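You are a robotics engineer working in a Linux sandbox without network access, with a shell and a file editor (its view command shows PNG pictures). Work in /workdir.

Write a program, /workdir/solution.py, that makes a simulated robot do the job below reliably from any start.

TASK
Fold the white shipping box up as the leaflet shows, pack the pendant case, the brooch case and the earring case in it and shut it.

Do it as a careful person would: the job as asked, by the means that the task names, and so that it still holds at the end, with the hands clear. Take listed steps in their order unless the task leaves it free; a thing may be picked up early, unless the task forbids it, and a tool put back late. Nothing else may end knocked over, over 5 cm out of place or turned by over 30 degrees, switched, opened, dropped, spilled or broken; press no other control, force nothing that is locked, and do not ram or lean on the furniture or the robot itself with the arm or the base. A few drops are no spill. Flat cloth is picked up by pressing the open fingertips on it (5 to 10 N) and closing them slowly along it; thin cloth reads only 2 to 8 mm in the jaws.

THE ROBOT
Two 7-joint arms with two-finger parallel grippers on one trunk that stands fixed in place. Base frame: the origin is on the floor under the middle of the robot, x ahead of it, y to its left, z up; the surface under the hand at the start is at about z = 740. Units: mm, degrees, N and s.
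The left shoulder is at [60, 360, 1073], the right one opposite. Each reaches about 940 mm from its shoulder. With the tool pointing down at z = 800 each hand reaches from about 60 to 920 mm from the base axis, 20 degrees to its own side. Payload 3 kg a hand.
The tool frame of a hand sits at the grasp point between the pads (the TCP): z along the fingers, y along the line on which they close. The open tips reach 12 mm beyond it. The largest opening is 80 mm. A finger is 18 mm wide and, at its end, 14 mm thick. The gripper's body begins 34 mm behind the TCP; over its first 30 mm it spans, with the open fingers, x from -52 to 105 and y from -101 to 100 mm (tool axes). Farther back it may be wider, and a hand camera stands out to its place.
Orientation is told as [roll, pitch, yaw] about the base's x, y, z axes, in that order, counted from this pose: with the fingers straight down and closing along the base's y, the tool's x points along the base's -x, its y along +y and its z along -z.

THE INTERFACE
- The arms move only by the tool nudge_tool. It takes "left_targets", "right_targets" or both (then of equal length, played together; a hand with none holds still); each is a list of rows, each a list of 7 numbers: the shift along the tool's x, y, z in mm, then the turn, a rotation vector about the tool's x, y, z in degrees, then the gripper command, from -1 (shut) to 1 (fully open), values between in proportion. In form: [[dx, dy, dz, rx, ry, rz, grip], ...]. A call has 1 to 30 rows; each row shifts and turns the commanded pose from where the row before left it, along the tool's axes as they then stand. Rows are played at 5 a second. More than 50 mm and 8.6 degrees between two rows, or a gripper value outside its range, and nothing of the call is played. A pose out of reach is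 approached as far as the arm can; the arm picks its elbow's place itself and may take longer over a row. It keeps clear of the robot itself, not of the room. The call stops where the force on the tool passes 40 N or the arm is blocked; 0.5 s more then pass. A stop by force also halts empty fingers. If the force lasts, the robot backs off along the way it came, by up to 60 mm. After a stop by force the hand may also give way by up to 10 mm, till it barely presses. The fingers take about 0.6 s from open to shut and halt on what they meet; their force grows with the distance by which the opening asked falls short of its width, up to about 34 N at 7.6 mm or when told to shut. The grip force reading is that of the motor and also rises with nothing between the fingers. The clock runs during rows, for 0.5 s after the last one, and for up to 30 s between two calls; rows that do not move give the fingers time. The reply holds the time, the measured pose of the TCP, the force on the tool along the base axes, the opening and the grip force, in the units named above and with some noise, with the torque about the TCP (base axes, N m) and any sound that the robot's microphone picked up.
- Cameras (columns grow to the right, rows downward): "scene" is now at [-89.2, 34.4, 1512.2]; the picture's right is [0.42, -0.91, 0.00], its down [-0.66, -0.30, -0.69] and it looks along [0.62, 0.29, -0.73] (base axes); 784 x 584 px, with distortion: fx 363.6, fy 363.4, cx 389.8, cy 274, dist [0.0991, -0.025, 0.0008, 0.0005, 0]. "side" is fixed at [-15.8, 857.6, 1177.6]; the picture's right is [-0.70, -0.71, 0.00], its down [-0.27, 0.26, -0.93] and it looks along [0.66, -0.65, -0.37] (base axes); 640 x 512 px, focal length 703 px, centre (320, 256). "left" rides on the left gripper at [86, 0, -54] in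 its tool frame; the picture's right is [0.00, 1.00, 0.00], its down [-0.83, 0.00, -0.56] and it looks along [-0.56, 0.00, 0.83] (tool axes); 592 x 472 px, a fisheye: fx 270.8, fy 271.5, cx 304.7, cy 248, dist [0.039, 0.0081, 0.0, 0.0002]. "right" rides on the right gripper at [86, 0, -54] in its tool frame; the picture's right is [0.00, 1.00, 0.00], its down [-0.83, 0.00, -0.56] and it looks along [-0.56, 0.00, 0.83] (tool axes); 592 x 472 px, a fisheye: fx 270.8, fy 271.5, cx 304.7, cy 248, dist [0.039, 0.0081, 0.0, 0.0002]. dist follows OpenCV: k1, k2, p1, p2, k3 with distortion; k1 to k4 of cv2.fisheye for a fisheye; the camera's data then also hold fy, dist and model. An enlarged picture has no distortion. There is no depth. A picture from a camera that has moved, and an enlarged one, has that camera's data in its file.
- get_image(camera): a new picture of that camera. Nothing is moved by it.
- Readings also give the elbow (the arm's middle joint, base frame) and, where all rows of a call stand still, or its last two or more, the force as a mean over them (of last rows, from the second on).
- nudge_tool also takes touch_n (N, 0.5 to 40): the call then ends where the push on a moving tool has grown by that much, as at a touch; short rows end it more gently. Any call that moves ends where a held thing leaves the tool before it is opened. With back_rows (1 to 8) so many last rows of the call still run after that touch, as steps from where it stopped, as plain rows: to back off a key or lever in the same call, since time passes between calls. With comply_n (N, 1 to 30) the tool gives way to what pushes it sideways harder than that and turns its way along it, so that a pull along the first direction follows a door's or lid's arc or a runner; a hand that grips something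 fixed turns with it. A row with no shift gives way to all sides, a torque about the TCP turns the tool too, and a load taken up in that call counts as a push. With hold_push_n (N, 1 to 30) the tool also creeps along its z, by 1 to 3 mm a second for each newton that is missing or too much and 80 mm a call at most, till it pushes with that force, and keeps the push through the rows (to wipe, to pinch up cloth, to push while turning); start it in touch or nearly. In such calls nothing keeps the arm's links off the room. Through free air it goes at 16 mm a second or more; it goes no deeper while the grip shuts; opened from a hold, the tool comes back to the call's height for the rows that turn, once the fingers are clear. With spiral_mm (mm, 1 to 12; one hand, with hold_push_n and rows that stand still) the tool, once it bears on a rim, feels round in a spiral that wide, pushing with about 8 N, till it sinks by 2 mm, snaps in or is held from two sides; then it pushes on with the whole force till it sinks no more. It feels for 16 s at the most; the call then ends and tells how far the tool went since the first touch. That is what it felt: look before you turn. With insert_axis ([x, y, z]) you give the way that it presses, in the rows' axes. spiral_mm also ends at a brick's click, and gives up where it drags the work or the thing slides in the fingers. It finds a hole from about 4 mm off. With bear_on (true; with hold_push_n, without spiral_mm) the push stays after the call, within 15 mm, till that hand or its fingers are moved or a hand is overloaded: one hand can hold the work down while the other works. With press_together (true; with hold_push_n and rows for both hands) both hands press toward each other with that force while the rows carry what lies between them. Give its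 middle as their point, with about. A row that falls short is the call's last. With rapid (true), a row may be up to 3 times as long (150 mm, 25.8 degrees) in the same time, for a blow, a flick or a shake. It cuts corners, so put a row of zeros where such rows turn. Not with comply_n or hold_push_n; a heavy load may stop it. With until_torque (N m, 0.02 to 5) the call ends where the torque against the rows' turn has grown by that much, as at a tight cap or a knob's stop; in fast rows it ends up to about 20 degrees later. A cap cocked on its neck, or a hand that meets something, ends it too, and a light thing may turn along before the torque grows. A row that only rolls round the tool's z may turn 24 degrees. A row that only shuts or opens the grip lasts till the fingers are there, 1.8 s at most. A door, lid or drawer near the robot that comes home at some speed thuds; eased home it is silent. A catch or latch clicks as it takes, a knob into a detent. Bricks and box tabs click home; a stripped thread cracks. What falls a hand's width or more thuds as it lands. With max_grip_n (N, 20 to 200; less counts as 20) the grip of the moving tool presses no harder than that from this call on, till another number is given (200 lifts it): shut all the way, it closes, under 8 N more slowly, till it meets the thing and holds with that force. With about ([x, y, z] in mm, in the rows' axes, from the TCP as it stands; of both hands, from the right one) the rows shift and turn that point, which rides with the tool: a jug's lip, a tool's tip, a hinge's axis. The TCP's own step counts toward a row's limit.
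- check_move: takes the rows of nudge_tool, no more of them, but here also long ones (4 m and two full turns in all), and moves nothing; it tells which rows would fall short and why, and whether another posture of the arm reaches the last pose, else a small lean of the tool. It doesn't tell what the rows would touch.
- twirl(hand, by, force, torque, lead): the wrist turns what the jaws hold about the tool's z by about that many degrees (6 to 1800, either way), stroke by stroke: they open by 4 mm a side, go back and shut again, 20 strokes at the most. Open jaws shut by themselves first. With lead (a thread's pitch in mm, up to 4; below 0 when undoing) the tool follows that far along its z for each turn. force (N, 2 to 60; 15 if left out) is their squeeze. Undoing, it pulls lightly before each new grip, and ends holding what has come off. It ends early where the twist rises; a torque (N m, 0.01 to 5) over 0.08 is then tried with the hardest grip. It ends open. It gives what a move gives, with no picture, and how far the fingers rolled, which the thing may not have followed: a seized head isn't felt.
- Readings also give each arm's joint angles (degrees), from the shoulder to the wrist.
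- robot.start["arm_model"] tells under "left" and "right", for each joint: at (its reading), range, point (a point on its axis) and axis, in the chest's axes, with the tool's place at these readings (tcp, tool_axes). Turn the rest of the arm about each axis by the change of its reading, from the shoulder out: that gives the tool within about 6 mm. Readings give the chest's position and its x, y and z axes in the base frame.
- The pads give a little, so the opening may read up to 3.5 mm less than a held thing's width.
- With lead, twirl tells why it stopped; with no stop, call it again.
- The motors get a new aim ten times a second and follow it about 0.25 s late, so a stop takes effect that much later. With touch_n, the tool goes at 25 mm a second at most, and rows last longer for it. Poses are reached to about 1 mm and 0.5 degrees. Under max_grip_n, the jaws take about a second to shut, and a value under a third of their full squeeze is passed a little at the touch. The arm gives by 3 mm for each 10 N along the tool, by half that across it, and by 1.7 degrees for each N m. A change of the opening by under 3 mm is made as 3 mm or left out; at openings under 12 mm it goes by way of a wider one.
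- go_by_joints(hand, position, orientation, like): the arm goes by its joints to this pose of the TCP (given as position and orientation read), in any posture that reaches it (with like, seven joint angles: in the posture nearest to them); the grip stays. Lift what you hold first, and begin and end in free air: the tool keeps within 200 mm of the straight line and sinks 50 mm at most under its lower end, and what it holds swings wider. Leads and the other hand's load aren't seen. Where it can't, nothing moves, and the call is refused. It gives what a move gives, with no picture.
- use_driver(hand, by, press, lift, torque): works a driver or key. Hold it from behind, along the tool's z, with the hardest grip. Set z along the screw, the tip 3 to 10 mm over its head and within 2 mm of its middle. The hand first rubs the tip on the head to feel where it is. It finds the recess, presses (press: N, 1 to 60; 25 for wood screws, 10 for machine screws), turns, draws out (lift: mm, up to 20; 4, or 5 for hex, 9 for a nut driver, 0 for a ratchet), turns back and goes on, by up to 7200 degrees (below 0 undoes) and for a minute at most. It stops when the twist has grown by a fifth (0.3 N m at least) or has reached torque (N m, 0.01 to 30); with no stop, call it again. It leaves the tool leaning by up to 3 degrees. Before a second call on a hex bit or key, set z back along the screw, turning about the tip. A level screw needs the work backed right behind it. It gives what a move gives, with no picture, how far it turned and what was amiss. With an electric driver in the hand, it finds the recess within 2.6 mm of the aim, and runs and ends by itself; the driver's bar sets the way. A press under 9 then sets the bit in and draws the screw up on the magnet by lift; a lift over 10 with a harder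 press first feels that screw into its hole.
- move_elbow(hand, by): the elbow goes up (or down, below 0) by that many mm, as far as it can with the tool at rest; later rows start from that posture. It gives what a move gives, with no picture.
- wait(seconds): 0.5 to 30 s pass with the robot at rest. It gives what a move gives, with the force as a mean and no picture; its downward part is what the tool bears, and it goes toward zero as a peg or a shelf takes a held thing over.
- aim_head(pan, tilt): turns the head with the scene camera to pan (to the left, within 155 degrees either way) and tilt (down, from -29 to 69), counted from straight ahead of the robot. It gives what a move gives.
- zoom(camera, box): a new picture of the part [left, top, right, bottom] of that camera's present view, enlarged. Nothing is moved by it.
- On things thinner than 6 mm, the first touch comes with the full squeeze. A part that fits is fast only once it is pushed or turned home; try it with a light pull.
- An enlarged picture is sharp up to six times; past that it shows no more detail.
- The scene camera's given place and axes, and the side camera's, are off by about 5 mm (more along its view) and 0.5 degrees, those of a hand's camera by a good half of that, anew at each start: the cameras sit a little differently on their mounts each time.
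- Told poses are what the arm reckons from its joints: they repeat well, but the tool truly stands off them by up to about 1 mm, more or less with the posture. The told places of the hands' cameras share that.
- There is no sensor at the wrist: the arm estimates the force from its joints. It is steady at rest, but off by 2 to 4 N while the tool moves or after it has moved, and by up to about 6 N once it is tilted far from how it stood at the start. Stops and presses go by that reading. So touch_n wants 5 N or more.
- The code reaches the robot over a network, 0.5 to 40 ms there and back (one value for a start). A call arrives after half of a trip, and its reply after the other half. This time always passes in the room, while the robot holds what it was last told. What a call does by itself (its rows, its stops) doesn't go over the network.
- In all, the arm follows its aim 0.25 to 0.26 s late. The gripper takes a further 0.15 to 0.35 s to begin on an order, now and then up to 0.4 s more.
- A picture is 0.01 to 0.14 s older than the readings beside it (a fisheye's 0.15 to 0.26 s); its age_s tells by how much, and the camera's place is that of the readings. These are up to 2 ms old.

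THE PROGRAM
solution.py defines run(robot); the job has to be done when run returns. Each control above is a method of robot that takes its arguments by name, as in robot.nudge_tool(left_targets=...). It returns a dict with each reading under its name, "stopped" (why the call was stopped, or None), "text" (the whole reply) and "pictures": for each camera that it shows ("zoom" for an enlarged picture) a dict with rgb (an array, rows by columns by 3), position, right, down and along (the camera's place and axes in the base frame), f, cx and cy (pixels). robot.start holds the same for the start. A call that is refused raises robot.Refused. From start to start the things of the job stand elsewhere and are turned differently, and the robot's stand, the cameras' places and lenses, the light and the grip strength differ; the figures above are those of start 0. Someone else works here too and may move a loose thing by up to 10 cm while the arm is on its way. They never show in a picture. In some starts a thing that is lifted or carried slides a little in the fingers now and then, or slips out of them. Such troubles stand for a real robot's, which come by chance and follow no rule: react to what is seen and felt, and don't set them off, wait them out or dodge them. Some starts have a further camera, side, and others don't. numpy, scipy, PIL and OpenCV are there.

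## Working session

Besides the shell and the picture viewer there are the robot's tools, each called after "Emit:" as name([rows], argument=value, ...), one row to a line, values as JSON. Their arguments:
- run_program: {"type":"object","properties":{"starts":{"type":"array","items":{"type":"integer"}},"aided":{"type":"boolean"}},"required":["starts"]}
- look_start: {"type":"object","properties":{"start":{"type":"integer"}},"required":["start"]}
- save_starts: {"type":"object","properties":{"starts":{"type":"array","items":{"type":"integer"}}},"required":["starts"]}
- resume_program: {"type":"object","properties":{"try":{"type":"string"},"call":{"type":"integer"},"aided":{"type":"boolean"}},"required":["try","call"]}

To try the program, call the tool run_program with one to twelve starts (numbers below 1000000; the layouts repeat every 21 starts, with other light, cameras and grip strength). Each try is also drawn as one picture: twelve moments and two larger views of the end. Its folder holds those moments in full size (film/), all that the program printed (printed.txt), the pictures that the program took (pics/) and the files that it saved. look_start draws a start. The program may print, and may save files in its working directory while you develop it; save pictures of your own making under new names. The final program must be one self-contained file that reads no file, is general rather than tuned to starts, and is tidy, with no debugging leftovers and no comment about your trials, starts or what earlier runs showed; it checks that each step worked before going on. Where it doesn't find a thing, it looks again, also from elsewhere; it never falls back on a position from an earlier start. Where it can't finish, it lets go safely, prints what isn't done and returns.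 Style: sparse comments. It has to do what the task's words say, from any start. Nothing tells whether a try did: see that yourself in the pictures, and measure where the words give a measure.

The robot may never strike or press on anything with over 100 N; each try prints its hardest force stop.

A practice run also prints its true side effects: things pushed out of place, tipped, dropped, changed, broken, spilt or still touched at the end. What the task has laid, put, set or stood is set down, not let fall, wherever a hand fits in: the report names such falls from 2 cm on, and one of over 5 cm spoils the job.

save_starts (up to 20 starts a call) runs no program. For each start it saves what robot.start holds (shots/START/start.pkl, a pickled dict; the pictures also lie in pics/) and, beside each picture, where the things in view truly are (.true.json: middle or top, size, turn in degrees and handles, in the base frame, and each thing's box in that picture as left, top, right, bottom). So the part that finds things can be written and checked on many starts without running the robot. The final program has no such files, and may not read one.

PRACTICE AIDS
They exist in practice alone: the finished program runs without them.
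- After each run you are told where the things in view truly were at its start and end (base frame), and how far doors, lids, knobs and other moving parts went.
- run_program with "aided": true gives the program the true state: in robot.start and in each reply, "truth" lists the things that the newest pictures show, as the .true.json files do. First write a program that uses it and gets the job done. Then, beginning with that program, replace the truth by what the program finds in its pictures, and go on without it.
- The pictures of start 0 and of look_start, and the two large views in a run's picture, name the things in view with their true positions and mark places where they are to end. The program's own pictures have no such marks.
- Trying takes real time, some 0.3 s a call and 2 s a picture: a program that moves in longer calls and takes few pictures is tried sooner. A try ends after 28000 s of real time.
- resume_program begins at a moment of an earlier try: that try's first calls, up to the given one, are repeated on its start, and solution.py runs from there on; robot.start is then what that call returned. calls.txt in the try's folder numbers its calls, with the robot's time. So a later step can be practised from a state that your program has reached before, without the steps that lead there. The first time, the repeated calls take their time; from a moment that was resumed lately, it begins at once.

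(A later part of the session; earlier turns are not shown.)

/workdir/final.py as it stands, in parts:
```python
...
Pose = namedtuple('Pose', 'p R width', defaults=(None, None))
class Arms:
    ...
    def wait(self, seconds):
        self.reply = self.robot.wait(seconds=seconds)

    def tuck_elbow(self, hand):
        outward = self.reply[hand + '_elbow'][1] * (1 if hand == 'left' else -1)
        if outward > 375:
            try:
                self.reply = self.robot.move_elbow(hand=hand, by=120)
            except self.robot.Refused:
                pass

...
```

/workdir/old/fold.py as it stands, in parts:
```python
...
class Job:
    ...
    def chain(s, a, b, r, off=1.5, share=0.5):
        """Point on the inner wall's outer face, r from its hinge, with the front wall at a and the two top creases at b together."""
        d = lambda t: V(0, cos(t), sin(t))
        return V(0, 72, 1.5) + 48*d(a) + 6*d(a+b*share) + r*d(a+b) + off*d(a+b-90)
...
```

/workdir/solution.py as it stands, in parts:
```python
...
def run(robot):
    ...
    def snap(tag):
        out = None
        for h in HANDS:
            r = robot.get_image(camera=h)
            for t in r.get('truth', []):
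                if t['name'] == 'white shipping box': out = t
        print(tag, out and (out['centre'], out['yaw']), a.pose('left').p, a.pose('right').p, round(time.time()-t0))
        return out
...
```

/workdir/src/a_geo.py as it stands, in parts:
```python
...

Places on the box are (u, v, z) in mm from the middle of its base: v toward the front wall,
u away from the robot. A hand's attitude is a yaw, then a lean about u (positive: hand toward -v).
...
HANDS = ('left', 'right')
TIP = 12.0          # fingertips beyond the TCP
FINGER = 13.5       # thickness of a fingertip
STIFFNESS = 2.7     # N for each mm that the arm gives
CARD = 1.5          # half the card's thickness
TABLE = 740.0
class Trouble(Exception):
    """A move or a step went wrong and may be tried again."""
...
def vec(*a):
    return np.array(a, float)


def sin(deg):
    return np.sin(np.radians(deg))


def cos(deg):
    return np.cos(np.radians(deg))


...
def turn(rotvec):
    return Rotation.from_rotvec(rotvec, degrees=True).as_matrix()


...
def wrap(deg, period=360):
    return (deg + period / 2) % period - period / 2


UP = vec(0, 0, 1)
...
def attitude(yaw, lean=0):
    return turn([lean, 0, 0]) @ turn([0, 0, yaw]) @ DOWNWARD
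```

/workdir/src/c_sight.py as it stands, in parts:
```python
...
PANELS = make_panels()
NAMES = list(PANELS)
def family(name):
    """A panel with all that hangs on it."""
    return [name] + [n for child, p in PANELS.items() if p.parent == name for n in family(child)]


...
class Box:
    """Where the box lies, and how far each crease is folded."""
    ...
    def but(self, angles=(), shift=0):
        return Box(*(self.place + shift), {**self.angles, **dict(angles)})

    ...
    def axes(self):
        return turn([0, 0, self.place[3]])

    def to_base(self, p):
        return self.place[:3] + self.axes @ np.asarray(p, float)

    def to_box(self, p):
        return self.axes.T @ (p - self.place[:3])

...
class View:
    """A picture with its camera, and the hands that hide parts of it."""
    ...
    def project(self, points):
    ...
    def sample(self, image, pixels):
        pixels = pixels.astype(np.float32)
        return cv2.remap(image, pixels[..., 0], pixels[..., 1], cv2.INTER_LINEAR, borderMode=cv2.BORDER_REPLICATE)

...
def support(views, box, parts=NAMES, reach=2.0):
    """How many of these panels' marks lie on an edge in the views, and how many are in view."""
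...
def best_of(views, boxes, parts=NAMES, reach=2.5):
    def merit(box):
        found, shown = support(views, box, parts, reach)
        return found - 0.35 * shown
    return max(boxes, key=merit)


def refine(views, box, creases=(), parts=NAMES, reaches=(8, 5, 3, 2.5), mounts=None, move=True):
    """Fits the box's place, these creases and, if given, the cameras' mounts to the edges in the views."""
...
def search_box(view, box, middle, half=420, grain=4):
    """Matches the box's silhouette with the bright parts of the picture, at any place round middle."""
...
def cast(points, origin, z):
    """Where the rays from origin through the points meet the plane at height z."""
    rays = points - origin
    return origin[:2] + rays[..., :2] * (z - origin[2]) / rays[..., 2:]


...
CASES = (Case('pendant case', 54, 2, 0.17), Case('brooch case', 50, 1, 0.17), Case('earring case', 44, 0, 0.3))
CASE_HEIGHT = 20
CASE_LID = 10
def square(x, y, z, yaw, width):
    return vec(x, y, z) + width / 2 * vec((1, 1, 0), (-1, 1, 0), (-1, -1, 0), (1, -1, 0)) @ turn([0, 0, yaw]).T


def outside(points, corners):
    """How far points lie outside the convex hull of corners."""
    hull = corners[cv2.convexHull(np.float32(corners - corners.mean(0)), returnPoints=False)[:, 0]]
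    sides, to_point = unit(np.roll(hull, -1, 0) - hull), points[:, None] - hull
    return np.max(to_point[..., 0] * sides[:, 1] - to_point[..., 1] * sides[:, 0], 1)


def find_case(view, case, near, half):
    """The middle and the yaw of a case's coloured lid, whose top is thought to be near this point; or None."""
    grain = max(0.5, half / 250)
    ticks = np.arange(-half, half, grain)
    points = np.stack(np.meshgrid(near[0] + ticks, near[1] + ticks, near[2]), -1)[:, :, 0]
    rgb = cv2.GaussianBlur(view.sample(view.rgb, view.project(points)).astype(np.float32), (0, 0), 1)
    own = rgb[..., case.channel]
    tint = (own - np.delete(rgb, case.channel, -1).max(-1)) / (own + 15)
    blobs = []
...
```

```bash
cd /workdir && python3 - <<'E'
s=open('src/c_sight.py').read()
a=s.index("def find_case(")
s=s[:a]+'''def case_outline(view, case, near, half):
    """The border of the patch of a case's colour and size that lies nearest to a point, on its level; or None."""
    grain = max(0.5, half / 250)
    ticks = np.arange(-half, half, grain)
    points = np.stack(np.meshgrid(near[0] + ticks, near[1] + ticks, near[2]), -1)[:, :, 0]
    rgb = cv2.GaussianBlur(view.sample(view.rgb, view.project(points)).astype(np.float32), (0, 0), 1)
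    own = rgb[..., case.channel]
    tint = (own - np.delete(rgb, case.channel, -1).max(-1)) / (own + 15)
    for level in case.tint + 0.025 * np.arange(5):
        borders = []
        for contour in cv2.findContours(np.uint8(tint > level), cv2.RETR_EXTERNAL, cv2.CHAIN_APPROX_NONE)[0]:
            sides = np.multiply(cv2.minAreaRect(contour)[1], grain / case.width)
            area = cv2.contourArea(contour) * (grain / case.width) ** 2
            if 0.75 < min(sides) and max(sides) < 1.6 and area > 0.7 * np.prod(sides):
                inner = cv2.fillPoly(np.zeros(tint.shape, np.uint8), [contour], 1) > 0
                if np.percentile(tint[inner], 70) > case.tint + 0.05:
                    borders.append(points[contour[:, 0, 1], contour[:, 0, 0]])
        if borders:
            return min(borders, key=lambda border: np.linalg.norm(border.mean(0) - near))
    return None


def fit_case(sightings, case, z):
    """The middle of a case's top and its yaw, from pairs of a camera's place and the border seen from there."""
    def misses(x):
        top, rows = square(*x[:4], case.width), [vec((x[2] - z) / 12, x[4] / 2)]
        for origin, border in sightings:
            pixel = np.linalg.norm(origin - border[0]) / 270
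            corners = cast(np.r_[top, top - CASE_LID * UP], origin, border[0, 2])
            rows.append(np.tanh(outside(border[:, :2], corners) / pixel / 2 - x[4] / 2) * 8 / len(border) ** 0.5)
        return np.concatenate(rows)

    middle, _, yaw = cv2.minAreaRect(np.float32(sightings[-1][1][:, :2]))
    return least_squares(misses, vec(*middle, z, yaw, 0)).x[:4]
'''
open('src/c_sight.py','w').write(s)
E
cat > src/d_job.py <<'E'


WORK = vec(500, 40)
CLEAR = {'left': vec(450, 400, 1000), 'right': vec(450, -250, 1000)}
YAW_MIDDLE = {'left': -65, 'right': 65}
HOLD = 26


def lowest(R, width):
    """How far the lowest corner of the fingertips lies under the TCP."""
    return max(-(R @ vec(x, y, TIP))[2] for x in (-8, 8) for y in (-width / 2 - 15, width / 2 + 15))


def by_point(p, R, point, width):
    """The pose that brings a point of the tool to p."""
    return Pose(vec(*p) - R @ vec(*point), R, width)


class Bench(Arms):
    """Moves and looks in the frame of the box."""

    def __init__(self, robot):
        super().__init__(robot)
        self.box = Box(*WORK, TABLE, 0)
        self.mounts = {camera: np.zeros(6) for camera in (*HANDS, 'scene')}

    def together(self, paths, **options):
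        def in_base(p=None, R=None, width=None):
            return Pose(None if p is None else self.box.to_base(p), None if R is None else self.box.axes @ R, width)
        return self.play({h: [in_base(*pose) for pose in poses] for h, poses in paths.items()}, **options)

    def move(self, hand, *poses, **options):
        return self.together({hand: poses}, **options)

    def at(self, hand):
        return self.box.to_box(self.aim[hand].p)

    def give(self, hand):
        """How far the hand is pushed off its aim."""
        return self.box.axes.T @ (self.pose(hand).p - self.aim[hand].p)

    def grip(self, hand, width, **options):
        self.move(hand, Pose(None, None, width), settle=3, **options)

    def rise(self, hand, z=130):
        p = self.at(hand)
        if p[2] < z - 3:
            self.move(hand, Pose((p[0], p[1], z)), free=True)

    def over(self, hand, p, yaw, lean=0, width=None, z=130):
        """Up, across and round to above p, the way that keeps the wrist in its range."""
        self.rise(hand, min(z, 130))
        self.tuck_elbow(hand)
        R = self.box.axes.T @ self.aim[hand].R
        now = np.degrees(np.arctan2(-R[0, 1] - R[1, 0], R[1, 1] - R[0, 0]))
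        now = YAW_MIDDLE[hand] + wrap(now - YAW_MIDDLE[hand])
        goal = vec(p[0], p[1], z)
        if abs(now - yaw) > 100:
            self.move(hand, Pose((self.at(hand) + goal) / 2, attitude((now + yaw) / 2)), step=45, angle=8)
            self.tuck_elbow(hand)
        self.move(hand, Pose(goal, attitude(yaw, lean), width), step=45, angle=8, free=True)
        self.tuck_elbow(hand)

    def park(self, hand):
        self.over(hand, self.box.to_box(CLEAR[hand]), 0, width=80, z=240)

    def bear_down(self, hand, pose, push):
        """Lowers a hand to a pose in which it touches, and leaves it pressing there."""
        self.move(hand, pose._replace(p=pose.p + 6 * UP), settle=1, free=True)
        self.move(hand, Pose(pose.p - push / STIFFNESS * UP), step=2.5, settle=1)
        short = push / STIFFNESS - self.give(hand)[2]
        if short > 6:
            raise Trouble('the holding hand met nothing')
        if short > 1.5:
            self.move(hand, Pose(self.at(hand) - short * UP), step=2.5, settle=1)
        self.pressing[hand] = self.aim[hand]

    def hold(self, hand, u, v, lean, width=80, push=HOLD):
        """Holds a flat panel down, with the fingers side by side along u."""
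        R = attitude(90, lean)
        self.over(hand, (u, v), 90, lean, width)
        self.bear_down(hand, Pose(vec(u, v, 2 * CARD + lowest(R, width)), R, width), push)

    def view(self, camera):
        self.reply = self.robot.get_image(camera=camera)
        return View(self.reply['pictures'][camera], camera, {h: self.pose(h) for h in HANDS}, self.mounts[camera])

    def views(self):
        self.wait(0.5)
        return [self.view(h) for h in HANDS]

    def look_poses(self, yaw=0, apart=150):
        self.together({h: [Pose(vec(-10, k * apart, 190), attitude(-k * yaw), 80)] for h, k in zip(HANDS, (1, -1))},
                      step=45, angle=8, free=True)
        return self.views()

    def observe(self, *unknown, parts=NAMES, views=None):
        """Updates the box from the hands' cameras; these creases may stand at any angle. Gives their angles."""
        views = views or self.views()
        box = self.box
        for name in unknown:
            box = best_of(views, [box.but({name: a}) for a in range(-9, 125, 3)], family(name))
        loose = [n for n in parts if n in unknown or abs(box.angles.get(n, 0)) > 3]
        box = refine(views, box, loose, parts, (6, 4, 3, 2.5))
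        found, shown = support(views, box, parts)
        if found < 0.4 * shown or found < 40:
            raise Trouble('the box is not where it was')
        self.box = box
        return [box.angles[name] for name in unknown]

    def expect(self, angles):
        self.box = self.box.but(angles)

    def find_box(self):
        """Looks for the box from the head, then fixes it from above."""
        for hand in HANDS:
            self.park(hand)
        for pan, tilt in ((15, 45), (0, 50), (30, 40)):
            self.robot.aim_head(pan=pan, tilt=tilt)
            scene = self.view('scene')
            box = refine([scene], search_box(scene, self.box, WORK + (70, 0)))
            found, shown = support([scene], box)
            if found > 0.4 * shown > 25:
                self.box = box
                views = self.look_poses()
                self.box = refine(views, box, reaches=(16, 12, 8, 5))
                self.observe(views=views)
                return
        raise Trouble('the box is not in sight')

    def calibrate(self):
        """Views from three sides tell the blank's place and how the cameras sit on the hands."""
        views = self.look_poses() + self.look_poses(90, 190) + self.look_poses(180, 160)
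        mounts = dict.fromkeys(HANDS)
        box = refine(views, self.box, mounts=mounts, reaches=(10, 7, 5, 3, 2.5, 2))
        self.look_poses(90, 190)
        found, shown = support(views, box)
        if found < 0.7 * shown:
            raise Trouble('the views of the blank disagree')
        self.box = box
        self.mounts.update(mounts)

    def off_work_place(self, most):
        return np.linalg.norm(self.box.place[:2] - WORK) > most or abs(self.box.place[3]) > most / 2.5

    def drag(self):
        """Slides the blank under light fingertips toward the place where both hands reach all round it."""
        spots = {'left': vec(0, 95, 2 * CARD + TIP), 'right': vec(0, -185, 2 * CARD + TIP)}
        way = vec(*(WORK - self.box.place[:2]), 0, -self.box.place[3])
        goal = self.box.but(shift=way + np.clip(0.3 * way, -45, 45))
        self.together({h: [Pose(p + 8 * UP, attitude(0), 80)] for h, p in spots.items()}, settle=1, free=True)
        self.together({h: [Pose(p - 3.5 * UP)] for h, p in spots.items()}, step=2, settle=2)
        level = np.mean([self.give(h)[2] for h in HANDS]) - 3.5
        self.play({h: [Pose(goal.to_base(p + (level - 3.5) * UP), goal.axes @ attitude(0))] for h, p in spots.items()},
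                  step=10, angle=2, settle=2)
        z = np.mean([self.pose(h).p[2] for h in HANDS]) - 2 * CARD - TIP + 0.3
        self.play({h: [Pose(self.aim[h].p + 20 * UP)] for h in HANDS}, step=5)
        self.box = Box(*WORK, z, 0, self.box.angles)
        views = self.look_poses()
        self.box = refine(views, search_box(views[0], self.box, WORK, 120), reaches=(16, 12, 8, 5))
        self.observe(views=views)


class Edge:
    """A flap that lies flat, worked by the back of an upright shut finger."""

    def __init__(self, name, along, length, yaw):
        self.name, self.length, self.yaw = name, length, yaw
        self.out = vec(*PANELS[name].out, 0)
        self.hinge = self.out * (self.out[:2] @ PANELS[name].hinge) + along * (1 - np.abs(self.out)) * (1, 1, 0)

    def finger(self, r, z):
        """The pose with the finger's back r beyond the crease and its tip at height z."""
        return Pose(self.hinge + self.out * (r + FINGER) + UP * (z + TIP))

    def pushing(self, angle):
        """Up to upright the finger's back bears on the flap's edge, from there on its tip on the flap's face."""
        r = self.length - 7.5
        if angle > 90:
            return self.finger(r * cos(angle) + CARD * sin(angle), CARD + r * sin(angle) - CARD * cos(angle))
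        rub = np.interp(angle, (40, 70), (2.5, 0))
        return self.finger(self.length * cos(angle) + CARD * sin(angle) - rub, np.clip(self.length * sin(angle) - 9, 2, r + CARD))


class Folder(Bench):
    """The steps of the leaflet. A crease keeps about 0.6 of the angle at which it has been held."""

    def start_flap(self, hand, edge, top=48, dwell=2):
        """Breaks a crease: the fingertip feels for the cut edge, presses on it and takes it up by friction."""
        length = edge.length
        self.over(hand, edge.finger(length + 8, 0).p, edge.yaw, width=0)
        self.move(hand, edge.finger(length + 6, 7), settle=1, free=True)
        self.move(hand, edge.finger(length + 6, 0.2), step=1.5)
        for r in np.arange(length, length - 9, -2):
            self.move(hand, edge.finger(r, 0.2), step=1.5, settle=1)
            give = self.give(hand) @ edge.out
            if give > 1.6:
                break
        else:
            raise Trouble(f'the edge of the {edge.name} was not felt')
        slip = r + give - length
        self.move(hand, *[edge.finger(slip + (length - 3.6) * cos(t), 0.2 + (length - 2) * sin(t))
                          for t in np.arange(0, top + 1, 4)], step=5, settle=2)
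        self.wait(dwell)
        self.move(hand, edge.finger(length + 6, length * sin(top)), edge.finger(length + 6, 7), step=8, free=True)

    def bend(self, hand, edge, now, top, dwell=8, force=0):
        """Pushes a started flap from the angle now on to top, and further till it resists with that force."""
        length, now = edge.length, min(now, 88)
        start = edge.finger(length + 6, max(7, length * sin(now) - 9))
        if np.linalg.norm(self.at(hand) - start.p) > 8:
            self.over(hand, start.p, edge.yaw, width=0)
            self.move(hand, start, settle=1, free=True)
        self.move(hand, *[edge.pushing(t) for t in (*np.arange(now - 3, top, 5), top)], step=5, settle=1)
        while force and self.give(hand)[2] * STIFFNESS < force and top < 160:
            top += 4
            self.move(hand, edge.pushing(top), step=1.5, settle=2)
        self.wait(dwell)
        self.move(hand, *[edge.pushing(t) for t in np.arange(top, 90, -12)], edge.finger(length + 6, length - 5), step=10)
        self.rise(hand, 110)

    def raise_sides(self):
        for k, side in ((-1, 'near side'), (1, 'far side')):
            if self.box.angles[side] > 30:
                continue
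            self.over('right', (k * 60, -150), 90, width=0)
            self.hold('left', -k * 12, 25, -42)
            edge = Edge(side, -25, 47.5, 90)
            self.observe()
            self.start_flap('right', edge)
            self.bend('right', edge, 22, 88, 5)
            self.rise('left', 60)
            if self.observe(side)[0] < 30:
                raise Trouble(f'the {side} did not come up')

    def crease_sides(self):
        self.over('right', (100, -100), 90, width=0)
        self.hold('left', 0, 150, -35)
        self.observe()
        for side in ('far side', 'near side'):
            for force in (11, 16):
                if self.box.angles[side] < 82:
                    self.bend('right', Edge(side, 0, 47.5, 90), self.box.angles[side], 138, force=force)
                    self.expect({side: 88})
                    self.observe(side)
            if self.box.angles[side] < 76:
                raise Trouble(f'the {side} does not stay up')

    def fold_ear(self, hand, k, m, top=141):
        """Turns in the ear of side k (-1 near, 1 far) at end m (-1 back, 1 front) with a finger's narrow side."""
        yaw = 0 if k < 0 else -180 * m

        def pushing(t, gap=0):
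            along, across = vec(-k * sin(t), m * cos(t), 0), vec(k * cos(t), m * sin(t), 0)
            axis = vec(k * 97.5, m * 68, TIP + np.interp(t, (90, 140), (14, 11)))
            return Pose(axis + 47 * along + (10.5 + gap) * across, attitude(yaw + k * m * max(t, 0)), 0)

        name = f"{'near' if k < 0 else 'far'} {'back' if m < 0 else 'front'} ear"
        start = min(self.box.angles[name] - 12, 45)
        self.over(hand, pushing(start, 12).p, yaw + k * m * max(start, 0), width=0)
        self.move(hand, pushing(start, 12), settle=1, free=True)
        self.move(hand, pushing(start, 4), *[pushing(t) for t in np.arange(start, top + 1, 5.5)], step=7, settle=1)
        self.wait(8)
        self.move(hand, *[pushing(t) for t in np.linspace(top, 65, 10)[1:]], step=12, angle=8.4)
        self.rise(hand)
        self.expect({name: 83})
        return self.observe(name)[0]

    def fold_ears(self, hand, m):
        end = 'back' if m < 0 else 'front'
        for k, side in ((-1, 'near'), (1, 'far')):
            name = f'{side} {end} ear'
            self.observe(name)
            for top in (141, 152):
                if self.box.angles[name] < 72:
                    self.fold_ear(hand, k, m, top)
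            if self.box.angles[name] < 62:
                raise Trouble(f'the {name} does not stay in')

    def fold_back_ears(self):
        if 'left' not in self.pressing:
            self.over('right', (0, -150), 90, width=0)
            self.hold('left', 0, 150, -35)
        self.fold_ears('right', -1)

    def fold_front_ears(self):
        self.over('right', (0, -200), 90, z=150)
        self.over('left', (-60, 190), 0, z=150)
        self.hold('right', 0, -160, 20)
        self.fold_ears('left', 1)

    def raise_front(self):
        """Lifts the wall's free end, gets a slanted finger under it and stands the wall up."""
        self.over('left', (0, 200), 0, width=0)
        self.hold('right', 0, -48, 0, 50, 28)
        self.observe()
        self.start_flap('left', Edge('rim', 0, 52.7, 0), 62, 5)
        self.rise('left', 90)
        self.expect({'rim': 23, 'inner': 4})
        if self.observe('rim')[0] < 12:
            raise Trouble('the front wall was not started')
        R = attitude(90, -45)

        def under(v, z):
            return by_point((0, v, z), R, (9, 0, TIP), 0)

        def lifting(t):
            r = np.interp(t, (25, 65), (86, 61))
            return under(72 + r * cos(t), CARD + r * sin(t))

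        self.over('left', under(178, 0).p, 90, -45, 0, z=100)
        self.move('left', under(178, 14), settle=1, free=True)
        self.move('left', under(161, 14), *[lifting(t) for t in np.arange(12, 101, 4)], step=6, settle=1)
        self.wait(8)
        self.move('left', *[lifting(t) for t in (90, 75, 60)], under(135, 55), under(160, 80), step=12)
        self.over('left', (0, 170), 0, width=47, z=150)
        self.expect({'front': 52, 'rim': 26})
        if self.observe('front')[0] < 35:
            raise Trouble('the front wall did not come up')

    def roll_front(self):
        """Rolls the wall over the ears, then pinches the double wall till its tabs click into the base."""
        def corner(p, width, tilt=0, outer=False):
            return by_point(p, attitude(0, -tilt), (0, -width / 2 - FINGER * outer, TIP), width)

        def on_inner(wall, bend, r, share):
            def way(t):
                return vec(0, cos(t), sin(t))
            return (vec(0, 72, CARD) + 48 * way(wall) + 6 * way(wall + bend * share) + r * way(wall + bend)
                    + CARD * way(wall + bend - 90))

        def tucking(bend):
            p = vec(0, 65 - 38 * sin(bend) + CARD * cos(bend), 48 + 38 * cos(bend) + CARD * sin(bend))
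            tilt = np.interp(bend, (105, 155), (15, -8))
            return corner(p, (75 - p[1]) / cos(tilt), tilt)

        self.over('left', (0, 170), 0, width=47, z=150)
        self.hold('right', 0, -98, 20)
        self.observe()
        self.move('left', corner((0, 128, 78), 47, outer=True), settle=2, free=True)
        way = [corner(on_inner(a, b, 33, 0.9), 47, outer=True) for a, b in ((52, 45), (65, 45), (78, 46), (88, 50), (90, 60))]
        way += [corner(on_inner(90, b, 38, 1), 47, tilt, True) for b, tilt in ((66, 4), (74, 8), (82, 12))]
        self.move('left', *way, corner((0, 29, 50), 47, 15), step=5)
        self.move('left', *[tucking(b) for b in (100, 110, 120, 130, 140, 150, 156)], step=2.5, settle=2)
        self.grip('left', 0, max_grip_n=200)
        clicks = 0
        for v, tilt in ((64, 0), (66, 7), (67, 14), (68, 0), (67, -7), (68, 14), (69, 0)):
            if clicks < 2:
                self.move('left', by_point((0, v, 13), attitude(0, -tilt), (0, 0, -TIP), 0), angle=2, settle=2)
                clicks += self.reply['text'].count('click')
        self.grip('left', 30)
        self.rise('left')
        self.expect({'front': 90, 'rim': 81, 'inner': 98})
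        if self.observe('front')[0] < 82:
            self.expect({'rim': 50, 'inner': 30})
            raise Trouble('the front wall did not lock')

    def hold_lid(self):
        self.hold('left', 0, -142, -42, push=28)
        self.expect({'back': 0, 'lid': 0})
        self.observe(parts=family('back'))

    def grip_front(self):
        self.over('left', (0, 68.5), 0, width=34)
        self.move('left', Pose(vec(0, 68.5, 36)), settle=1, free=True)
        self.move('left', Pose(None, None, 0), settle=5, max_grip_n=20)
        self.move('left', Pose(vec(0, 68.5, 33)), step=1, settle=1)
        self.pressing['left'] = self.aim['left']

    def swing_back(self, entry, r, dwell):
        """Gets a slanted finger under the lid's end and stands the back wall up with it."""
        R = attitude(-90, 45)

        def under(v, z):
            return by_point((0, v, z), R, (9, 0, TIP), 0)

        def lifting(t):
            return under(-72 - r * cos(t), CARD + r * sin(t))

        self.over('right', under(entry, 0).p, -90, 45, 0, z=110)
        self.move('right', under(entry, 14.5), settle=1, free=True)
        self.move('right', under(-77 - r, 14.5), lifting(7), lifting(12), step=6)
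        self.move('right', *[lifting(t) for t in np.arange(15, 99, 3)], step=12)
        self.wait(dwell)
        self.move('right', *[lifting(t) for t in np.arange(95, 34, -5)], under(-285, 130), step=15)

    def raise_back(self):
        """The flap is started first, so that a finger gets under the lid."""
        if self.box.angles['flap'] < 25:
            self.over('right', (-60, -304), 0, width=0)
            self.hold_lid()
            edge = Edge('flap', -58, 39, 0)
            self.start_flap('right', edge)
            self.bend('right', edge, 20, 70, 3)
            if self.observe('flap', parts=family('back'))[0] < 25:
                raise Trouble('the flap did not come up')
        self.grip_front()
        self.swing_back(-302, 198, 0.5)
        self.expect({'back': 36})
        raised = self.observe('back')[0]
        self.lay_lid()
        self.grip('left', 34)
        self.rise('left')
        self.observe('back')
        if raised < 20:
            raise Trouble('the back wall did not come up')

    def lay_lid(self):
        """Lays the lid back on the table by a wing, where its creases can be worked."""
        def on_wing(t):
            return Pose(vec(-112, -72 - 125 * cos(t) + FINGER, 3 + 125 * sin(t) + TIP))

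        self.rise('right', 220)
        self.over('right', on_wing(55).p, 0, width=0, z=220)
        self.move('right', on_wing(55), free=True)
        self.move('right', *[on_wing(t) for t in np.arange(50, 1, -4)], step=10)
        self.wait(2)
        self.rise('right')
        self.expect({'back': 9})

    def fold_tucks(self):
        """The wings have to lean in to pass the side walls; the flap has to spring out against the front wall."""
        self.over('right', (-140, -250), 90, width=0)
        self.hold_lid()
        tucks = ((Edge('near wing', -205, 39.7, 90), 162, 91), (Edge('far wing', -205, 39.7, 90), 162, 91),
                 (Edge('flap', -58, 39, 0), 112, 57))
        for edge, top, least in tucks:
            for _ in range(3):
                now = self.box.angles[edge.name]
                if now >= least:
                    break
                if now < 12:
                    self.start_flap('right', edge)
                elif now > least - 15:
                    top = min(top + (least + 3 - now) / 0.6, 174)
                self.bend('right', edge, max(now, 20), top)
                self.observe(edge.name, parts=family('back'))
            if self.box.angles[edge.name] < least - 3:
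                raise Trouble(f'the {edge.name} does not stay folded')
        self.over('right', (0, -300), 0)
        self.rise('left')
        self.over('left', (0, 100), 0, width=80)
        self.expect({'back': 10})
        self.observe('back')
E
cat > src/e_pack.py <<'E'


class Job(Folder):
    """Packing and shutting, and the order of all steps."""

    def __init__(self, robot):
        super().__init__(robot)
        self.cases = {}
        self.packed = set()

    def slot(self, case):
        """The cases stand in a row that leaves room for the wings."""
        gap, before = 5, CASES[:CASES.index(case)]
        first = -(sum(c.width + gap for c in CASES) - gap) / 2
        return vec(first + sum(c.width + gap for c in before) + case.width / 2, -2, 2 * CARD + CASE_HEIGHT)

    def survey_cases(self, wanted):
        """Looks over the table from a few places till the wanted case is seen."""
        for spot in ((540, 400), (480, 130), (640, 520), (380, 400)):
            self.over('left', self.box.to_box(vec(*spot, 0)), 0, width=80, z=230)
            self.wait(0.5)
            view, z = self.view('left'), self.box.place[2] + CASE_HEIGHT + 4
            self.cases.pop(wanted, None)
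            for case in CASES:
                border = case_outline(view, case, vec(spot[0] + 50, spot[1], z), 300)
                if border is not None and case not in self.packed:
                    self.cases[case] = fit_case([(view.origin, border)], case, z)
            if wanted in self.cases:
                return
        raise Trouble(f'the {wanted.name} is not in sight')

    def sight(self, case, near, half=70):
        self.wait(0.5)
        view = self.view('left')
        border = case_outline(view, case, near, half)
        if border is None:
            raise Trouble(f'the {case.name} is not where it was')
        return view.origin, border

    def grip_yaw(self, case):
        """Of the two ways to grip a case, the one with more room for the fingers."""
        x, y, z, yaw = self.cases[case]
        obstacles = [square(*place, other.width)[:, :2] for other, place in self.cases.items() if other != case]
        for u, v, half in ((-97, 0, (2, 72)), (97, 0, (2, 72)), (0, 68.5, (97, 5)), (-70, -68, (28, 3)), (70, -68, (28, 3))):
            obstacles.append(np.array([self.box.to_base((u + i * half[0], v + j * half[1], 0))[:2] for i in (-1, 1) for j in (-1, 1)]))

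        def room(way):
            fingers = vec(*[(a, k * (case.width / 2 + b), 0) for a in (-9, 0, 9) for b in (6, 13, 20) for k in (-1, 1)])
            fingers = (fingers @ turn([0, 0, way]).T)[:, :2] + (x, y)
            return min(10, *(outside(fingers, corners).min() for corners in obstacles)) - abs(way) / 100

        way = wrap(yaw, 90)
        return max((way, way - 90), key=room) - self.box.place[3]

    def pick(self, case):
        if case not in self.cases:
            self.survey_cases(case)
        place, opening = self.cases[case], case.width + 14
        try:
            sightings = []
            for height in (130, 50):
                p, yaw = self.box.to_box(place[:3]), self.grip_yaw(case)
                self.over('left', p, yaw, width=opening, z=p[2] + 130) if not sightings else None
                self.move('left', Pose(p + height * UP, attitude(yaw)), free=True)
                sightings.append(self.sight(case, place[:3], 130 if height > 50 else 55))
                place = self.cases[case] = fit_case(sightings, case, place[2])
        except Trouble:
            self.cases.pop(case)
            raise
        p, yaw = self.box.to_box(place[:3]), self.grip_yaw(case)
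        self.move('left', Pose(p + 25 * UP, attitude(yaw)), settle=1, free=True)
        if self.move('left', Pose(p), step=5, settle=1, touch_n=9):
            self.cases.pop(case)
            raise Trouble(f'a finger met the {case.name}')
        self.move('left', Pose(None, None, 0), settle=6, max_grip_n=20)
        if abs(self.pose('left').width - case.width) > 5:
            self.grip('left', opening)
            self.cases.pop(case)
            raise Trouble(f'the {case.name} is not in the jaws')

    def carry(self, case):
        """Takes the case low to the box, lifts it just over the front wall and finds how it sits in the jaws."""
        slot, p, clear = self.slot(case), self.at('left'), 51 + CASE_HEIGHT + 7
        way = [Pose(vec(p[0], p[1], 54))]
        if p[1] > 125:
            way += [Pose(vec(slot[0], 125, 54), attitude(0)), Pose(vec(slot[0], 120, clear))]
        else:
            way += [Pose(vec(p[0], p[1], clear), attitude(0))]
        self.move('left', *way, Pose(vec(slot[0], slot[1], clear)), step=25, carrying=True, free=True)
        tcp = self.pose('left').p
        if abs(self.pose('left').width - case.width) > 5:
            raise Trouble(f'the {case.name} slipped out')
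        place = fit_case([self.sight(case, tcp, 55)], case, tcp[2])
        return self.box.axes.T @ (place[:3] - tcp), wrap(place[3] - self.box.place[3], 90)

    def set_down(self, case, offset, twist):
        R = turn([0, 0, -twist])
        p = self.slot(case) - R @ offset
        self.move('left', Pose(vec(p[0], p[1], self.at('left')[2]), attitude(-twist)), settle=1, carrying=True, free=True)
        touched = self.move('left', Pose(p + 4 * UP), step=5, carrying=True, touch_n=9)
        for _ in range(7):
            if touched or self.give('left')[2] > 0.9:
                break
            self.move('left', Pose(self.at('left') - 2 * UP), step=2, settle=1, carrying=True)
        self.grip('left', case.width + 12)
        self.rise('left', 100)

    def pack(self, case):
        self.park('right')
        self.pick(case)
        try:
            self.set_down(case, *self.carry(case))
        finally:
            self.cases.pop(case)
        goal = self.box.to_base(self.slot(case))
        place = self.cases[case] = fit_case([self.sight(case, goal)], case, goal[2])
        miss = self.box.to_box(place[:3]) - self.slot(case)
        if abs(miss[0]) > 4 or abs(miss[1]) > 12 or abs(wrap(place[3] - self.box.place[3], 90)) > 7:
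            raise Trouble(f'the {case.name} does not lie in its place')
        self.packed.add(case)

    def hold_rim(self):
        R = attitude(-90, -45)
        pose = by_point((0, 70, 51), R, (8, 0, TIP), 80)
        self.over('left', pose.p, -90, -45, 80)
        self.bear_down('left', pose, 16)

    def shut(self):
        """The right hand brings the lid over and backs the box from behind while the left one tucks the flap in."""
        def on_lid(z, t, r, lean, width):
            R = attitude(0, lean)
            along, outward = vec(0, -cos(t), sin(t)), vec(0, -sin(t), -cos(t))
            sunk = min(0, FINGER * R[:, 1] @ outward)
            return by_point(vec(-20, -72, z) + r * along + (CARD - sunk) * outward, R, (0, width / 2, TIP), width)

        def rising(t):
            return on_lid(CARD, t, np.interp(t, (50, 88), (172, 122.7)), 50, np.interp(t, (55, 88), (0, 80)))

        def falling(t, r=72.7):
            behind = np.degrees(np.arccos(np.clip((CARD - r * cos(t) - CARD * sin(t)) / 80, 0, 1)))
            return on_lid(49.5, t, r, min(behind, np.interp(t, (110, 159), (50, 30))), 80)

        def corner(v, z):
            return by_point((0, v, z), attitude(-90, -38), (-8, 0, TIP), 80)

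        def on_flap(flap, gape, r):
            t = gape - flap
            return corner(-72 + 133 * cos(gape) + r * cos(t) - CARD * sin(t), 49.5 + 133 * sin(gape) + r * sin(t) + CARD * cos(t))

        self.over('right', (0, -290), 0, width=0, z=170)
        self.hold_rim()
        if self.box.angles['back'] < 35:
            self.observe()
            self.swing_back(-290, 162, 8)
            self.expect({'back': 52})
        back = self.observe('back')[0]
        if back < 35:
            raise Trouble('the lid did not come up')
        start = min(back, 55) - 8
        self.over('right', (-20, -285), 0, 50, 0)
        self.move('right', rising(start), settle=1, free=True)
        self.move('right', *[rising(t) for t in np.arange(start, 89, 4)], step=10)
        self.move('right', *[falling(t) for t in range(95, 146, 5)], step=5, settle=1)
        self.move('left', Pose(self.at('left') + 10 * UP), step=5)
        self.move('left', corner(105, 85), step=10, free=True)
        self.move('right', *[falling(t) for t in (150, 155, 159.5)], step=5, settle=1)
        self.move('left', *[on_flap(f, 20.5, 30) for f in range(50, 106, 5)], step=4, settle=1)
        for gape, r in ((18.5, 29), (16.5, 25), (14, 19)):
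            self.together({'left': [on_flap(103, gape, r)], 'right': [falling(180 - gape)]}, step=2, settle=1)
        self.move('left', corner(75, 66), corner(110, 90), step=5)
        self.move('right', *[falling(t) for t in (172, 178, 182)], step=2, settle=2)
        self.wait(3)
        self.move('right', Pose(self.at('right') + (0, -2, 4)), step=2)
        self.move('right', Pose(self.at('right') + (0, -20, 60)), step=5)
        self.over('left', (0, 150), 0, width=80, z=150)
        self.over('right', (0, -150), 0, width=80, z=150)
        self.expect({'back': 90, 'lid': 90, 'flap': 90, 'near wing': 90, 'far wing': 90})
        if self.observe('lid')[0] + self.box.angles['back'] < 175:
            raise Trouble('the lid did not stay shut')

    def lay_out(self):
        self.find_box()
        for _ in range(4):
            self.drag()
            if not self.off_work_place(9):
                self.calibrate()
                return
        raise Trouble('the blank does not come to the work place')

    def steps(self):
        return [('laying out the blank', self.lay_out), ('raising the sides', self.raise_sides),
                ('creasing the sides', self.crease_sides), ('folding in the back ears', self.fold_back_ears),
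                ('folding in the front ears', self.fold_front_ears), ('raising the front wall', self.raise_front),
                ('locking the front wall', self.roll_front), ('raising the back wall', self.raise_back),
                ('folding the wings and the flap', self.fold_tucks),
                *[(f'packing the {case.name}', lambda case=case: self.pack(case)) for case in CASES],
                ('shutting the lid', self.shut)]
E
cat > src/dev.py <<'E'


# ---- development only ----
import time as _time
np.set_printoptions(precision=1, suppress=True, linewidth=200)
def _ab(n): return ''.join(w[0] for w in n.split()) if ' ' in n else n[:2]
_TRUE = {'front wall': 'front', 'wall top': 'rim', 'inner wall': 'inner', 'back wall': 'back', 'lid': 'lid', 'lid flap': 'flap'}
def _mine(n):
    n = n.replace('white shipping box', '').strip()
    return _TRUE.get(n) or n.replace('right', 'near').replace('left', 'far').replace('lid wing', 'wing')
class Dev(Job):
    def __init__(s, robot):
        super().__init__(robot); s.truth = {}; s.shown = {}; s.loud = False; s.npic = 0
    def view(s, camera):
        v = super().view(camera)
        for t in s.reply.get('truth', []): s.truth[_mine(t['name'])] = t
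        s.npic += 1
        return v
    def observe(s, *u, **k):
        s.truth = {} if not k.get('views') else s.truth
        before = s.box; views = k['views'] = k.get('views') or s.views()
        try:
            return super().observe(*u, **k)
        finally:
            import pickle
            pickle.dump(([(v.picture, v.camera, {h: tuple(p) for h, p in v.hands.items()}, s.mounts[v.camera]) for v in views], before.place, before.angles, u, k.get('parts', NAMES), s.truth), open(f'obs{s.npic:03d}.pkl', 'wb'))
            T = s.truth; b = T.get('')
            f, n = support(views, s.box, k.get('parts', NAMES))
            err = b and s.box.place[[0, 1, 3]] - vec(*b['centre'][:2], wrap(b['yaw'] + 180))
            ang = []
            for name, a in s.box.angles.items():
                t = T.get(name, {}).get('now')
                if name in u or (t is not None and abs(a - t) > 4.5 and abs(a - t - s.shown.get(name, 0)) > 3):
                    ang.append(f"{_ab(name)}={a:.0f}" + ('' if t is None else f"/{t:.0f}"))
                if t is not None: s.shown[name] = a - t
            print(f"  {s.reply['t']:.0f} o{s.npic} {s.box.place[[0, 1, 3]]} e{err} {f:.0f}/{n}", *ang)
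    def play(s, paths, *a, **k):
        try:
            return super().play(paths, *a, **k)
        finally:
            r = s.reply; heard = [x for x in r['text'].split('\n') if 'heard' in x]
            big = any(np.linalg.norm(s.force(h)) > 22 and np.linalg.norm(s.give(h)[:2]) > 3.5 for h in paths)
            if s.loud or r['stopped'] or heard or big:
                for h in paths: print(f"  {r['t']:.1f} {h[0]} {s.box.to_box(s.pose(h).p)} g{s.give(h)} F{s.force(h)} w{s.pose(h).width:.0f}", (r['stopped'] or '')[:70], *heard)
    def state(s):
        return (s.box.place.round(2).tolist(), {k: round(float(v), 1) for k, v in s.box.angles.items()}, {k: v.round(2).tolist() for k, v in s.mounts.items()})
    def restore(s, st):
        s.box = Box(*st[0], st[1]); s.mounts = {k: vec(*v) for k, v in st[2].items()}
    def do(s, first=0, last=99):
        for i, (name, step) in list(enumerate(s.steps()))[first:last + 1]:
            print(f"== {i} {name} t={s.reply['t']:.1f}")
            open('states.txt', 'a').write(f"{i} {s.reply['t']:.1f} {s.state()!r} {[(h, p.p.round(1).tolist()) for h, p in s.pressing.items()]}\n")
            step()
        open('states.txt', 'a').write(f"{i+1} {s.reply['t']:.1f} {s.state()!r} {[(h, p.p.round(1).tolist()) for h, p in s.pressing.items()]}\n")
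E
cat > mk.sh <<'E'
cat src/a_geo.py src/b_arms.py src/c_sight.py src/d_job.py src/e_pack.py > final.py
if [ "$1" = final ]; then cp final.py solution.py; else cat final.py src/dev.py exp.py > solution.py; fi
E
cat > exp.py <<'E'
def run(robot):
    Dev(robot).do(0, 4)
E
sh mk.sh && python3 -c "import solution"
```

```text
(no output)
```

Emit:
run_program(starts=[19], aided=true)

```text
start 19: the program crashed; ended at 5 s after 4 calls; force stops 0; side effects: none; picture: runs/057_start19/film.png
truly, at the start (base frame, mm): white shipping box middle [670.0, 120.0, 741.0], turned -180.0 degrees; pendant case middle [677.0, 381.0, 756.0], turned 92.0 degrees; white shipping box inside top [670.0, 118.0, 743.0], turned -180.0 degrees; brooch case middle [593.0, 370.0, 756.0], turned 97.0 degrees; earring case middle [510.0, 360.0, 756.0], turned 102.0 degrees; white shipping box back wall middle [670.0, 24.0, 741.0], turned to -0.0 degrees (shut 90.0, open 0.0); white shipping box lid middle [670.0, -67.0, 741.0], turned to 0.0 degrees (shut 90.0, open 0.0); white shipping box left back ear middle [790.0, 24.0, 741.0], turned to 0.0 degrees (shut 90.0, open 0.0); white shipping box right back ear middle [550.0, 24.0, 741.0], turned to 0.0 degrees (shut 90.0, open 0.0); white shipping box left lid wing middle [780.0, -70.0, 741.0], turned to 0.0 degrees (shut 90.0, open 0.0); white shipping box right lid wing middle [560.0, -70.0, 741.0], turned to 0.0 degrees (shut 90.0, open 0.0); white shipping box left side middle [791.0, 120.0, 741.0], turned to 0.0 degrees (shut 90.0, open 0.0); white shipping box right side middle [549.0, 120.0, 741.0], turned to 0.0 degrees (shut 90.0, open 0.0); white shipping box lid flap middle [670.0, -153.0, 741.0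], turned to 0.0 degrees (shut 90.0, open 0.0); box leaflet middle [930.0, 60.0, 873.0], turned -90.0 degrees; white shipping box front wall middle [670.0, 215.0, 741.0], turned to -0.0 degrees (shut 90.0, open 0.0)
truly, at the end (base frame, mm): white shipping box middle [670.0, 120.0, 741.0], turned -180.0 degrees; pendant case middle [677.0, 381.0, 756.0], turned 92.0 degrees; white shipping box inside top [670.0, 118.0, 743.0], turned -180.0 degrees; brooch case middle [593.0, 370.0, 756.0], turned 97.0 degrees; earring case middle [510.0, 360.0, 756.0], turned 102.0 degrees; order board middle [593.0, 370.0, 743.0], turned 97.0 degrees; white shipping box right front ear middle [549.0, 217.0, 741.0], turned to -0.0 degrees (shut 90.0, open 0.0); white shipping box right lid wing middle [560.0, -70.0, 741.0], turned to 0.0 degrees (shut 90.0, open 0.0); white shipping box lid flap middle [670.0, -153.0, 741.0], turned to 0.0 degrees (shut 90.0, open 0.0); white shipping box inner wall middle [670.0, 270.0, 741.0], turned to 0.0 degrees (shut 90.0, open 0.0); white shipping box wall top middle [670.0, 243.0, 741.0], turned to -0.0 degrees (shut 90.0, open 0.0); white shipping box lid middle [670.0, -67.0, 741.0], turned to 0.0 degrees (shut 90.0, open 0.0); white shipping box front wall middle [670.0, 215.0, 741.0], turned to -0.0 degrees (shut 90.0, open 0.0); white shipping box right back ear middle [550.0, 24.0, 741.0], turned to 0.0 degrees (shut 90.0, open 0.0); white shipping box right side middle [549.0, 120.0, 741.0], turned to 0.0 degrees (shut 90.0, open 0.0); white shipping box back wall middle [670.0, 24.0, 741.0], turned to -0.0 degrees (shut 90.0, open 0.0)
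truly, parts that move: white shipping box back wall turns from 90 (shut) to 0 (open) degrees: -0 at the start, -0 to -0 on the way, -0 at the end; white shipping box lid turns from 90 (shut) to 0 (open) degrees: 0 at the start, 0 to 0 on the way, 0 at the end; white shipping box left back ear turns from 90 (shut) to 0 (open) degrees: 0 at the start, 0 to 0 on the way, 0 at the end; white shipping box right back ear turns from 90 (shut) to 0 (open) degrees: 0 at the start, 0 to 0 on the way, 0 at the end; white shipping box left lid wing turns from 90 (shut) to 0 (open) degrees: 0 at the start, 0 to 0 on the way, 0 at the end; white shipping box right lid wing turns from 90 (shut) to 0 (open) degrees: 0 at the start, 0 to 0 on the way, 0 at the end; white shipping box left side turns from 90 (shut) to 0 (open) degrees: 0 at the start, 0 to 0 on the way, 0 at the end; white shipping box right side turns from 90 (shut) to 0 (open) degrees: 0 at the start, 0 to 0 on the way, 0 at the end
== 0 laying out the blank t=0.0
Traceback (most recent call last):
  File "solution.py", line 1222, in run
    Dev(robot).do(0, 4)
    ~~~~~~~~~~~~~^^^^^^
  File "solution.py", line 1219, in do
    step()
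    ~~~~^^
  File "solution.py", line 1151, in lay_out
    self.find_box()
    ~~~~~~~~~~~~~^^
  File "solution.py", line 645, in find_box
    scene = self.view('scene')
  File "solution.py", line 1181, in view
    v = super().view(camera)
  File "solution.py", line 611, in view
    return View(self.reply['pictures'][camera], camera, {h: self.pose(h) for h in HANDS}, self.mounts[camera])
                                                            ~~~~~~~~~^^^
  File "solution.py", line 80, in pose
    R = Rotation.from_euler('xyz', self.reply[hand + '_orientation'], degrees=True).as_matrix()
                                   ~~~~~~~~~~^^^^^^^^^^^^^^^^^^^^^^^
KeyError: 'left_orientation'
```

```bash
cd /workdir && python3 - <<'E'
s=open('src/d_job.py').read()
s=s.replace("""        self.reply = self.robot.get_image(camera=camera)
        return View(self.reply['pictures'][camera], camera,""","""        self.shot = self.robot.get_image(camera=camera)
        return View(self.shot['pictures'][camera], camera,""")
open('src/d_job.py','w').write(s)
s=open('src/dev.py').read()
s=s.replace("s.reply.get('truth', [])","s.shot.get('truth', [])")
open('src/dev.py','w').write(s)
E
sh mk.sh
```

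```text
(no output)
```

Emit:
run_program(starts=[19], aided=true)

```text
start 19: the program crashed; ended at 24 s after 16 calls; force stops 0; side effects: none; picture: runs/058_start19/film.png
truly, at the start (base frame, mm): white shipping box middle [670.0, 120.0, 741.0], turned -180.0 degrees; pendant case middle [677.0, 381.0, 756.0], turned 92.0 degrees; white shipping box inside top [670.0, 118.0, 743.0], turned -180.0 degrees; brooch case middle [593.0, 370.0, 756.0], turned 97.0 degrees; earring case middle [510.0, 360.0, 756.0], turned 102.0 degrees; white shipping box back wall middle [670.0, 24.0, 741.0], turned to -0.0 degrees (shut 90.0, open 0.0); white shipping box lid middle [670.0, -67.0, 741.0], turned to 0.0 degrees (shut 90.0, open 0.0); white shipping box left back ear middle [790.0, 24.0, 741.0], turned to 0.0 degrees (shut 90.0, open 0.0); white shipping box right back ear middle [550.0, 24.0, 741.0], turned to 0.0 degrees (shut 90.0, open 0.0); white shipping box left lid wing middle [780.0, -70.0, 741.0], turned to 0.0 degrees (shut 90.0, open 0.0); white shipping box right lid wing middle [560.0, -70.0, 741.0], turned to 0.0 degrees (shut 90.0, open 0.0); white shipping box left side middle [791.0, 120.0, 741.0], turned to 0.0 degrees (shut 90.0, open 0.0); white shipping box right side middle [549.0, 120.0, 741.0], turned to 0.0 degrees (shut 90.0, open 0.0); white shipping box lid flap middle [670.0, -153.0, 741.0], turned to 0.0 degrees (shut 90.0, open 0.0); box leaflet middle [930.0, 60.0, 873.0], turned -90.0 degrees; white shipping box front wall middle [670.0, 215.0, 741.0], turned to -0.0 degrees (shut 90.0, open 0.0)
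truly, at the end (base frame, mm): white shipping box middle [505.0, 46.0, 742.0], turned -178.0 degrees; pendant case middle [677.0, 381.0, 756.0], turned 92.0 degrees; white shipping box inside top [505.0, 44.0, 743.0], turned -178.0 degrees; brooch case middle [593.0, 370.0, 756.0], turned 97.0 degrees; earring case middle [510.0, 360.0, 756.0], turned 102.0 degrees; white shipping box inner wall middle [501.0, 196.0, 742.0], turned to 0.0 degrees (shut 90.0, open 0.0); white shipping box wall top middle [502.0, 169.0, 742.0], turned to 0.1 degrees (shut 90.0, open 0.0); white shipping box lid middle [510.0, -140.0, 742.0], turned to -0.0 degrees (shut 90.0, open 0.0); white shipping box front wall middle [502.0, 142.0, 742.0], turned to 0.0 degrees (shut 90.0, open 0.0); white shipping box back wall middle [508.0, -50.0, 742.0], turned to -0.0 degrees (shut 90.0, open 0.0); white shipping box right lid wing middle [400.0, -146.0, 742.0], turned to 0.0 degrees (shut 90.0, open 0.0); white shipping box lid flap middle [513.0, -226.0, 742.0], turned to 0.0 degrees (shut 90.0, open 0.0); white shipping box right back ear middle [387.0, -53.0, 742.0], turned to 0.0 degrees (shut 90.0, open 0.0); white shipping box right front ear middle [382.0, 140.0, 742.0], turned to 0.0 degrees (shut 90.0, open 0.0); white shipping box left lid wing middle [620.0, -140.0, 742.0], turned to 0.0 degrees (shut 90.0, open 0.0); white shipping box left front ear middle [623.0, 147.0, 742.0], turned to 0.0 degrees (shut 90.0, open 0.0)
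truly, parts that move: white shipping box back wall turns from 90 (shut) to 0 (open) degrees: -0 at the start, -0 to -0 on the way, -0 at the end; white shipping box lid turns from 90 (shut) to 0 (open) degrees: 0 at the start, 0 to 0 on the way, -0 at the end; white shipping box left back ear turns from 90 (shut) to 0 (open) degrees: 0 at the start, 0 to 0 on the way, 0 at the end; white shipping box right back ear turns from 90 (shut) to 0 (open) degrees: 0 at the start, 0 to 0 on the way, 0 at the end; white shipping box left lid wing turns from 90 (shut) to 0 (open) degrees: 0 at the start, 0 to 0 on the way, 0 at the end; white shipping box right lid wing turns from 90 (shut) to 0 (open) degrees: 0 at the start, 0 to 0 on the way, 0 at the end; white shipping box left side turns from 90 (shut) to 0 (open) degrees: 0 at the start, 0 to 0 on the way, 0 at the end; white shipping box right side turns from 90 (shut) to 0 (open) degrees: 0 at the start, 0 to 0 on the way, 0 at the end
== 0 laying out the blank t=0.0
  9 o3 [670.7 118.4  -0.3] e[ 0.7 -1.6 -0.3] 391/672
  24 o5 [458.5 -44.4 -14.4] e[-46.5 -90.4 -16.4] 22/505
Traceback (most recent call last):
  File "solution.py", line 1222, in run
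    Dev(robot).do(0, 4)
    ~~~~~~~~~~~~~^^^^^^
  File "solution.py", line 1219, in do
    step()
    ~~~~^^
  File "solution.py", line 1153, in lay_out
    self.drag()
    ~~~~~~~~~^^
  File "solution.py", line 686, in drag
    self.observe(views=views)
    ~~~~~~~~~~~~^^^^^^^^^^^^^
  File "solution.py", line 1189, in observe
    return super().observe(*u, **k)
           ~~~~~~~~~~~~~~~^^^^^^^^^
  File "solution.py", line 632, in observe
    raise Trouble('the box is not where it was')
<run_path>.Trouble: the box is not where it was
```

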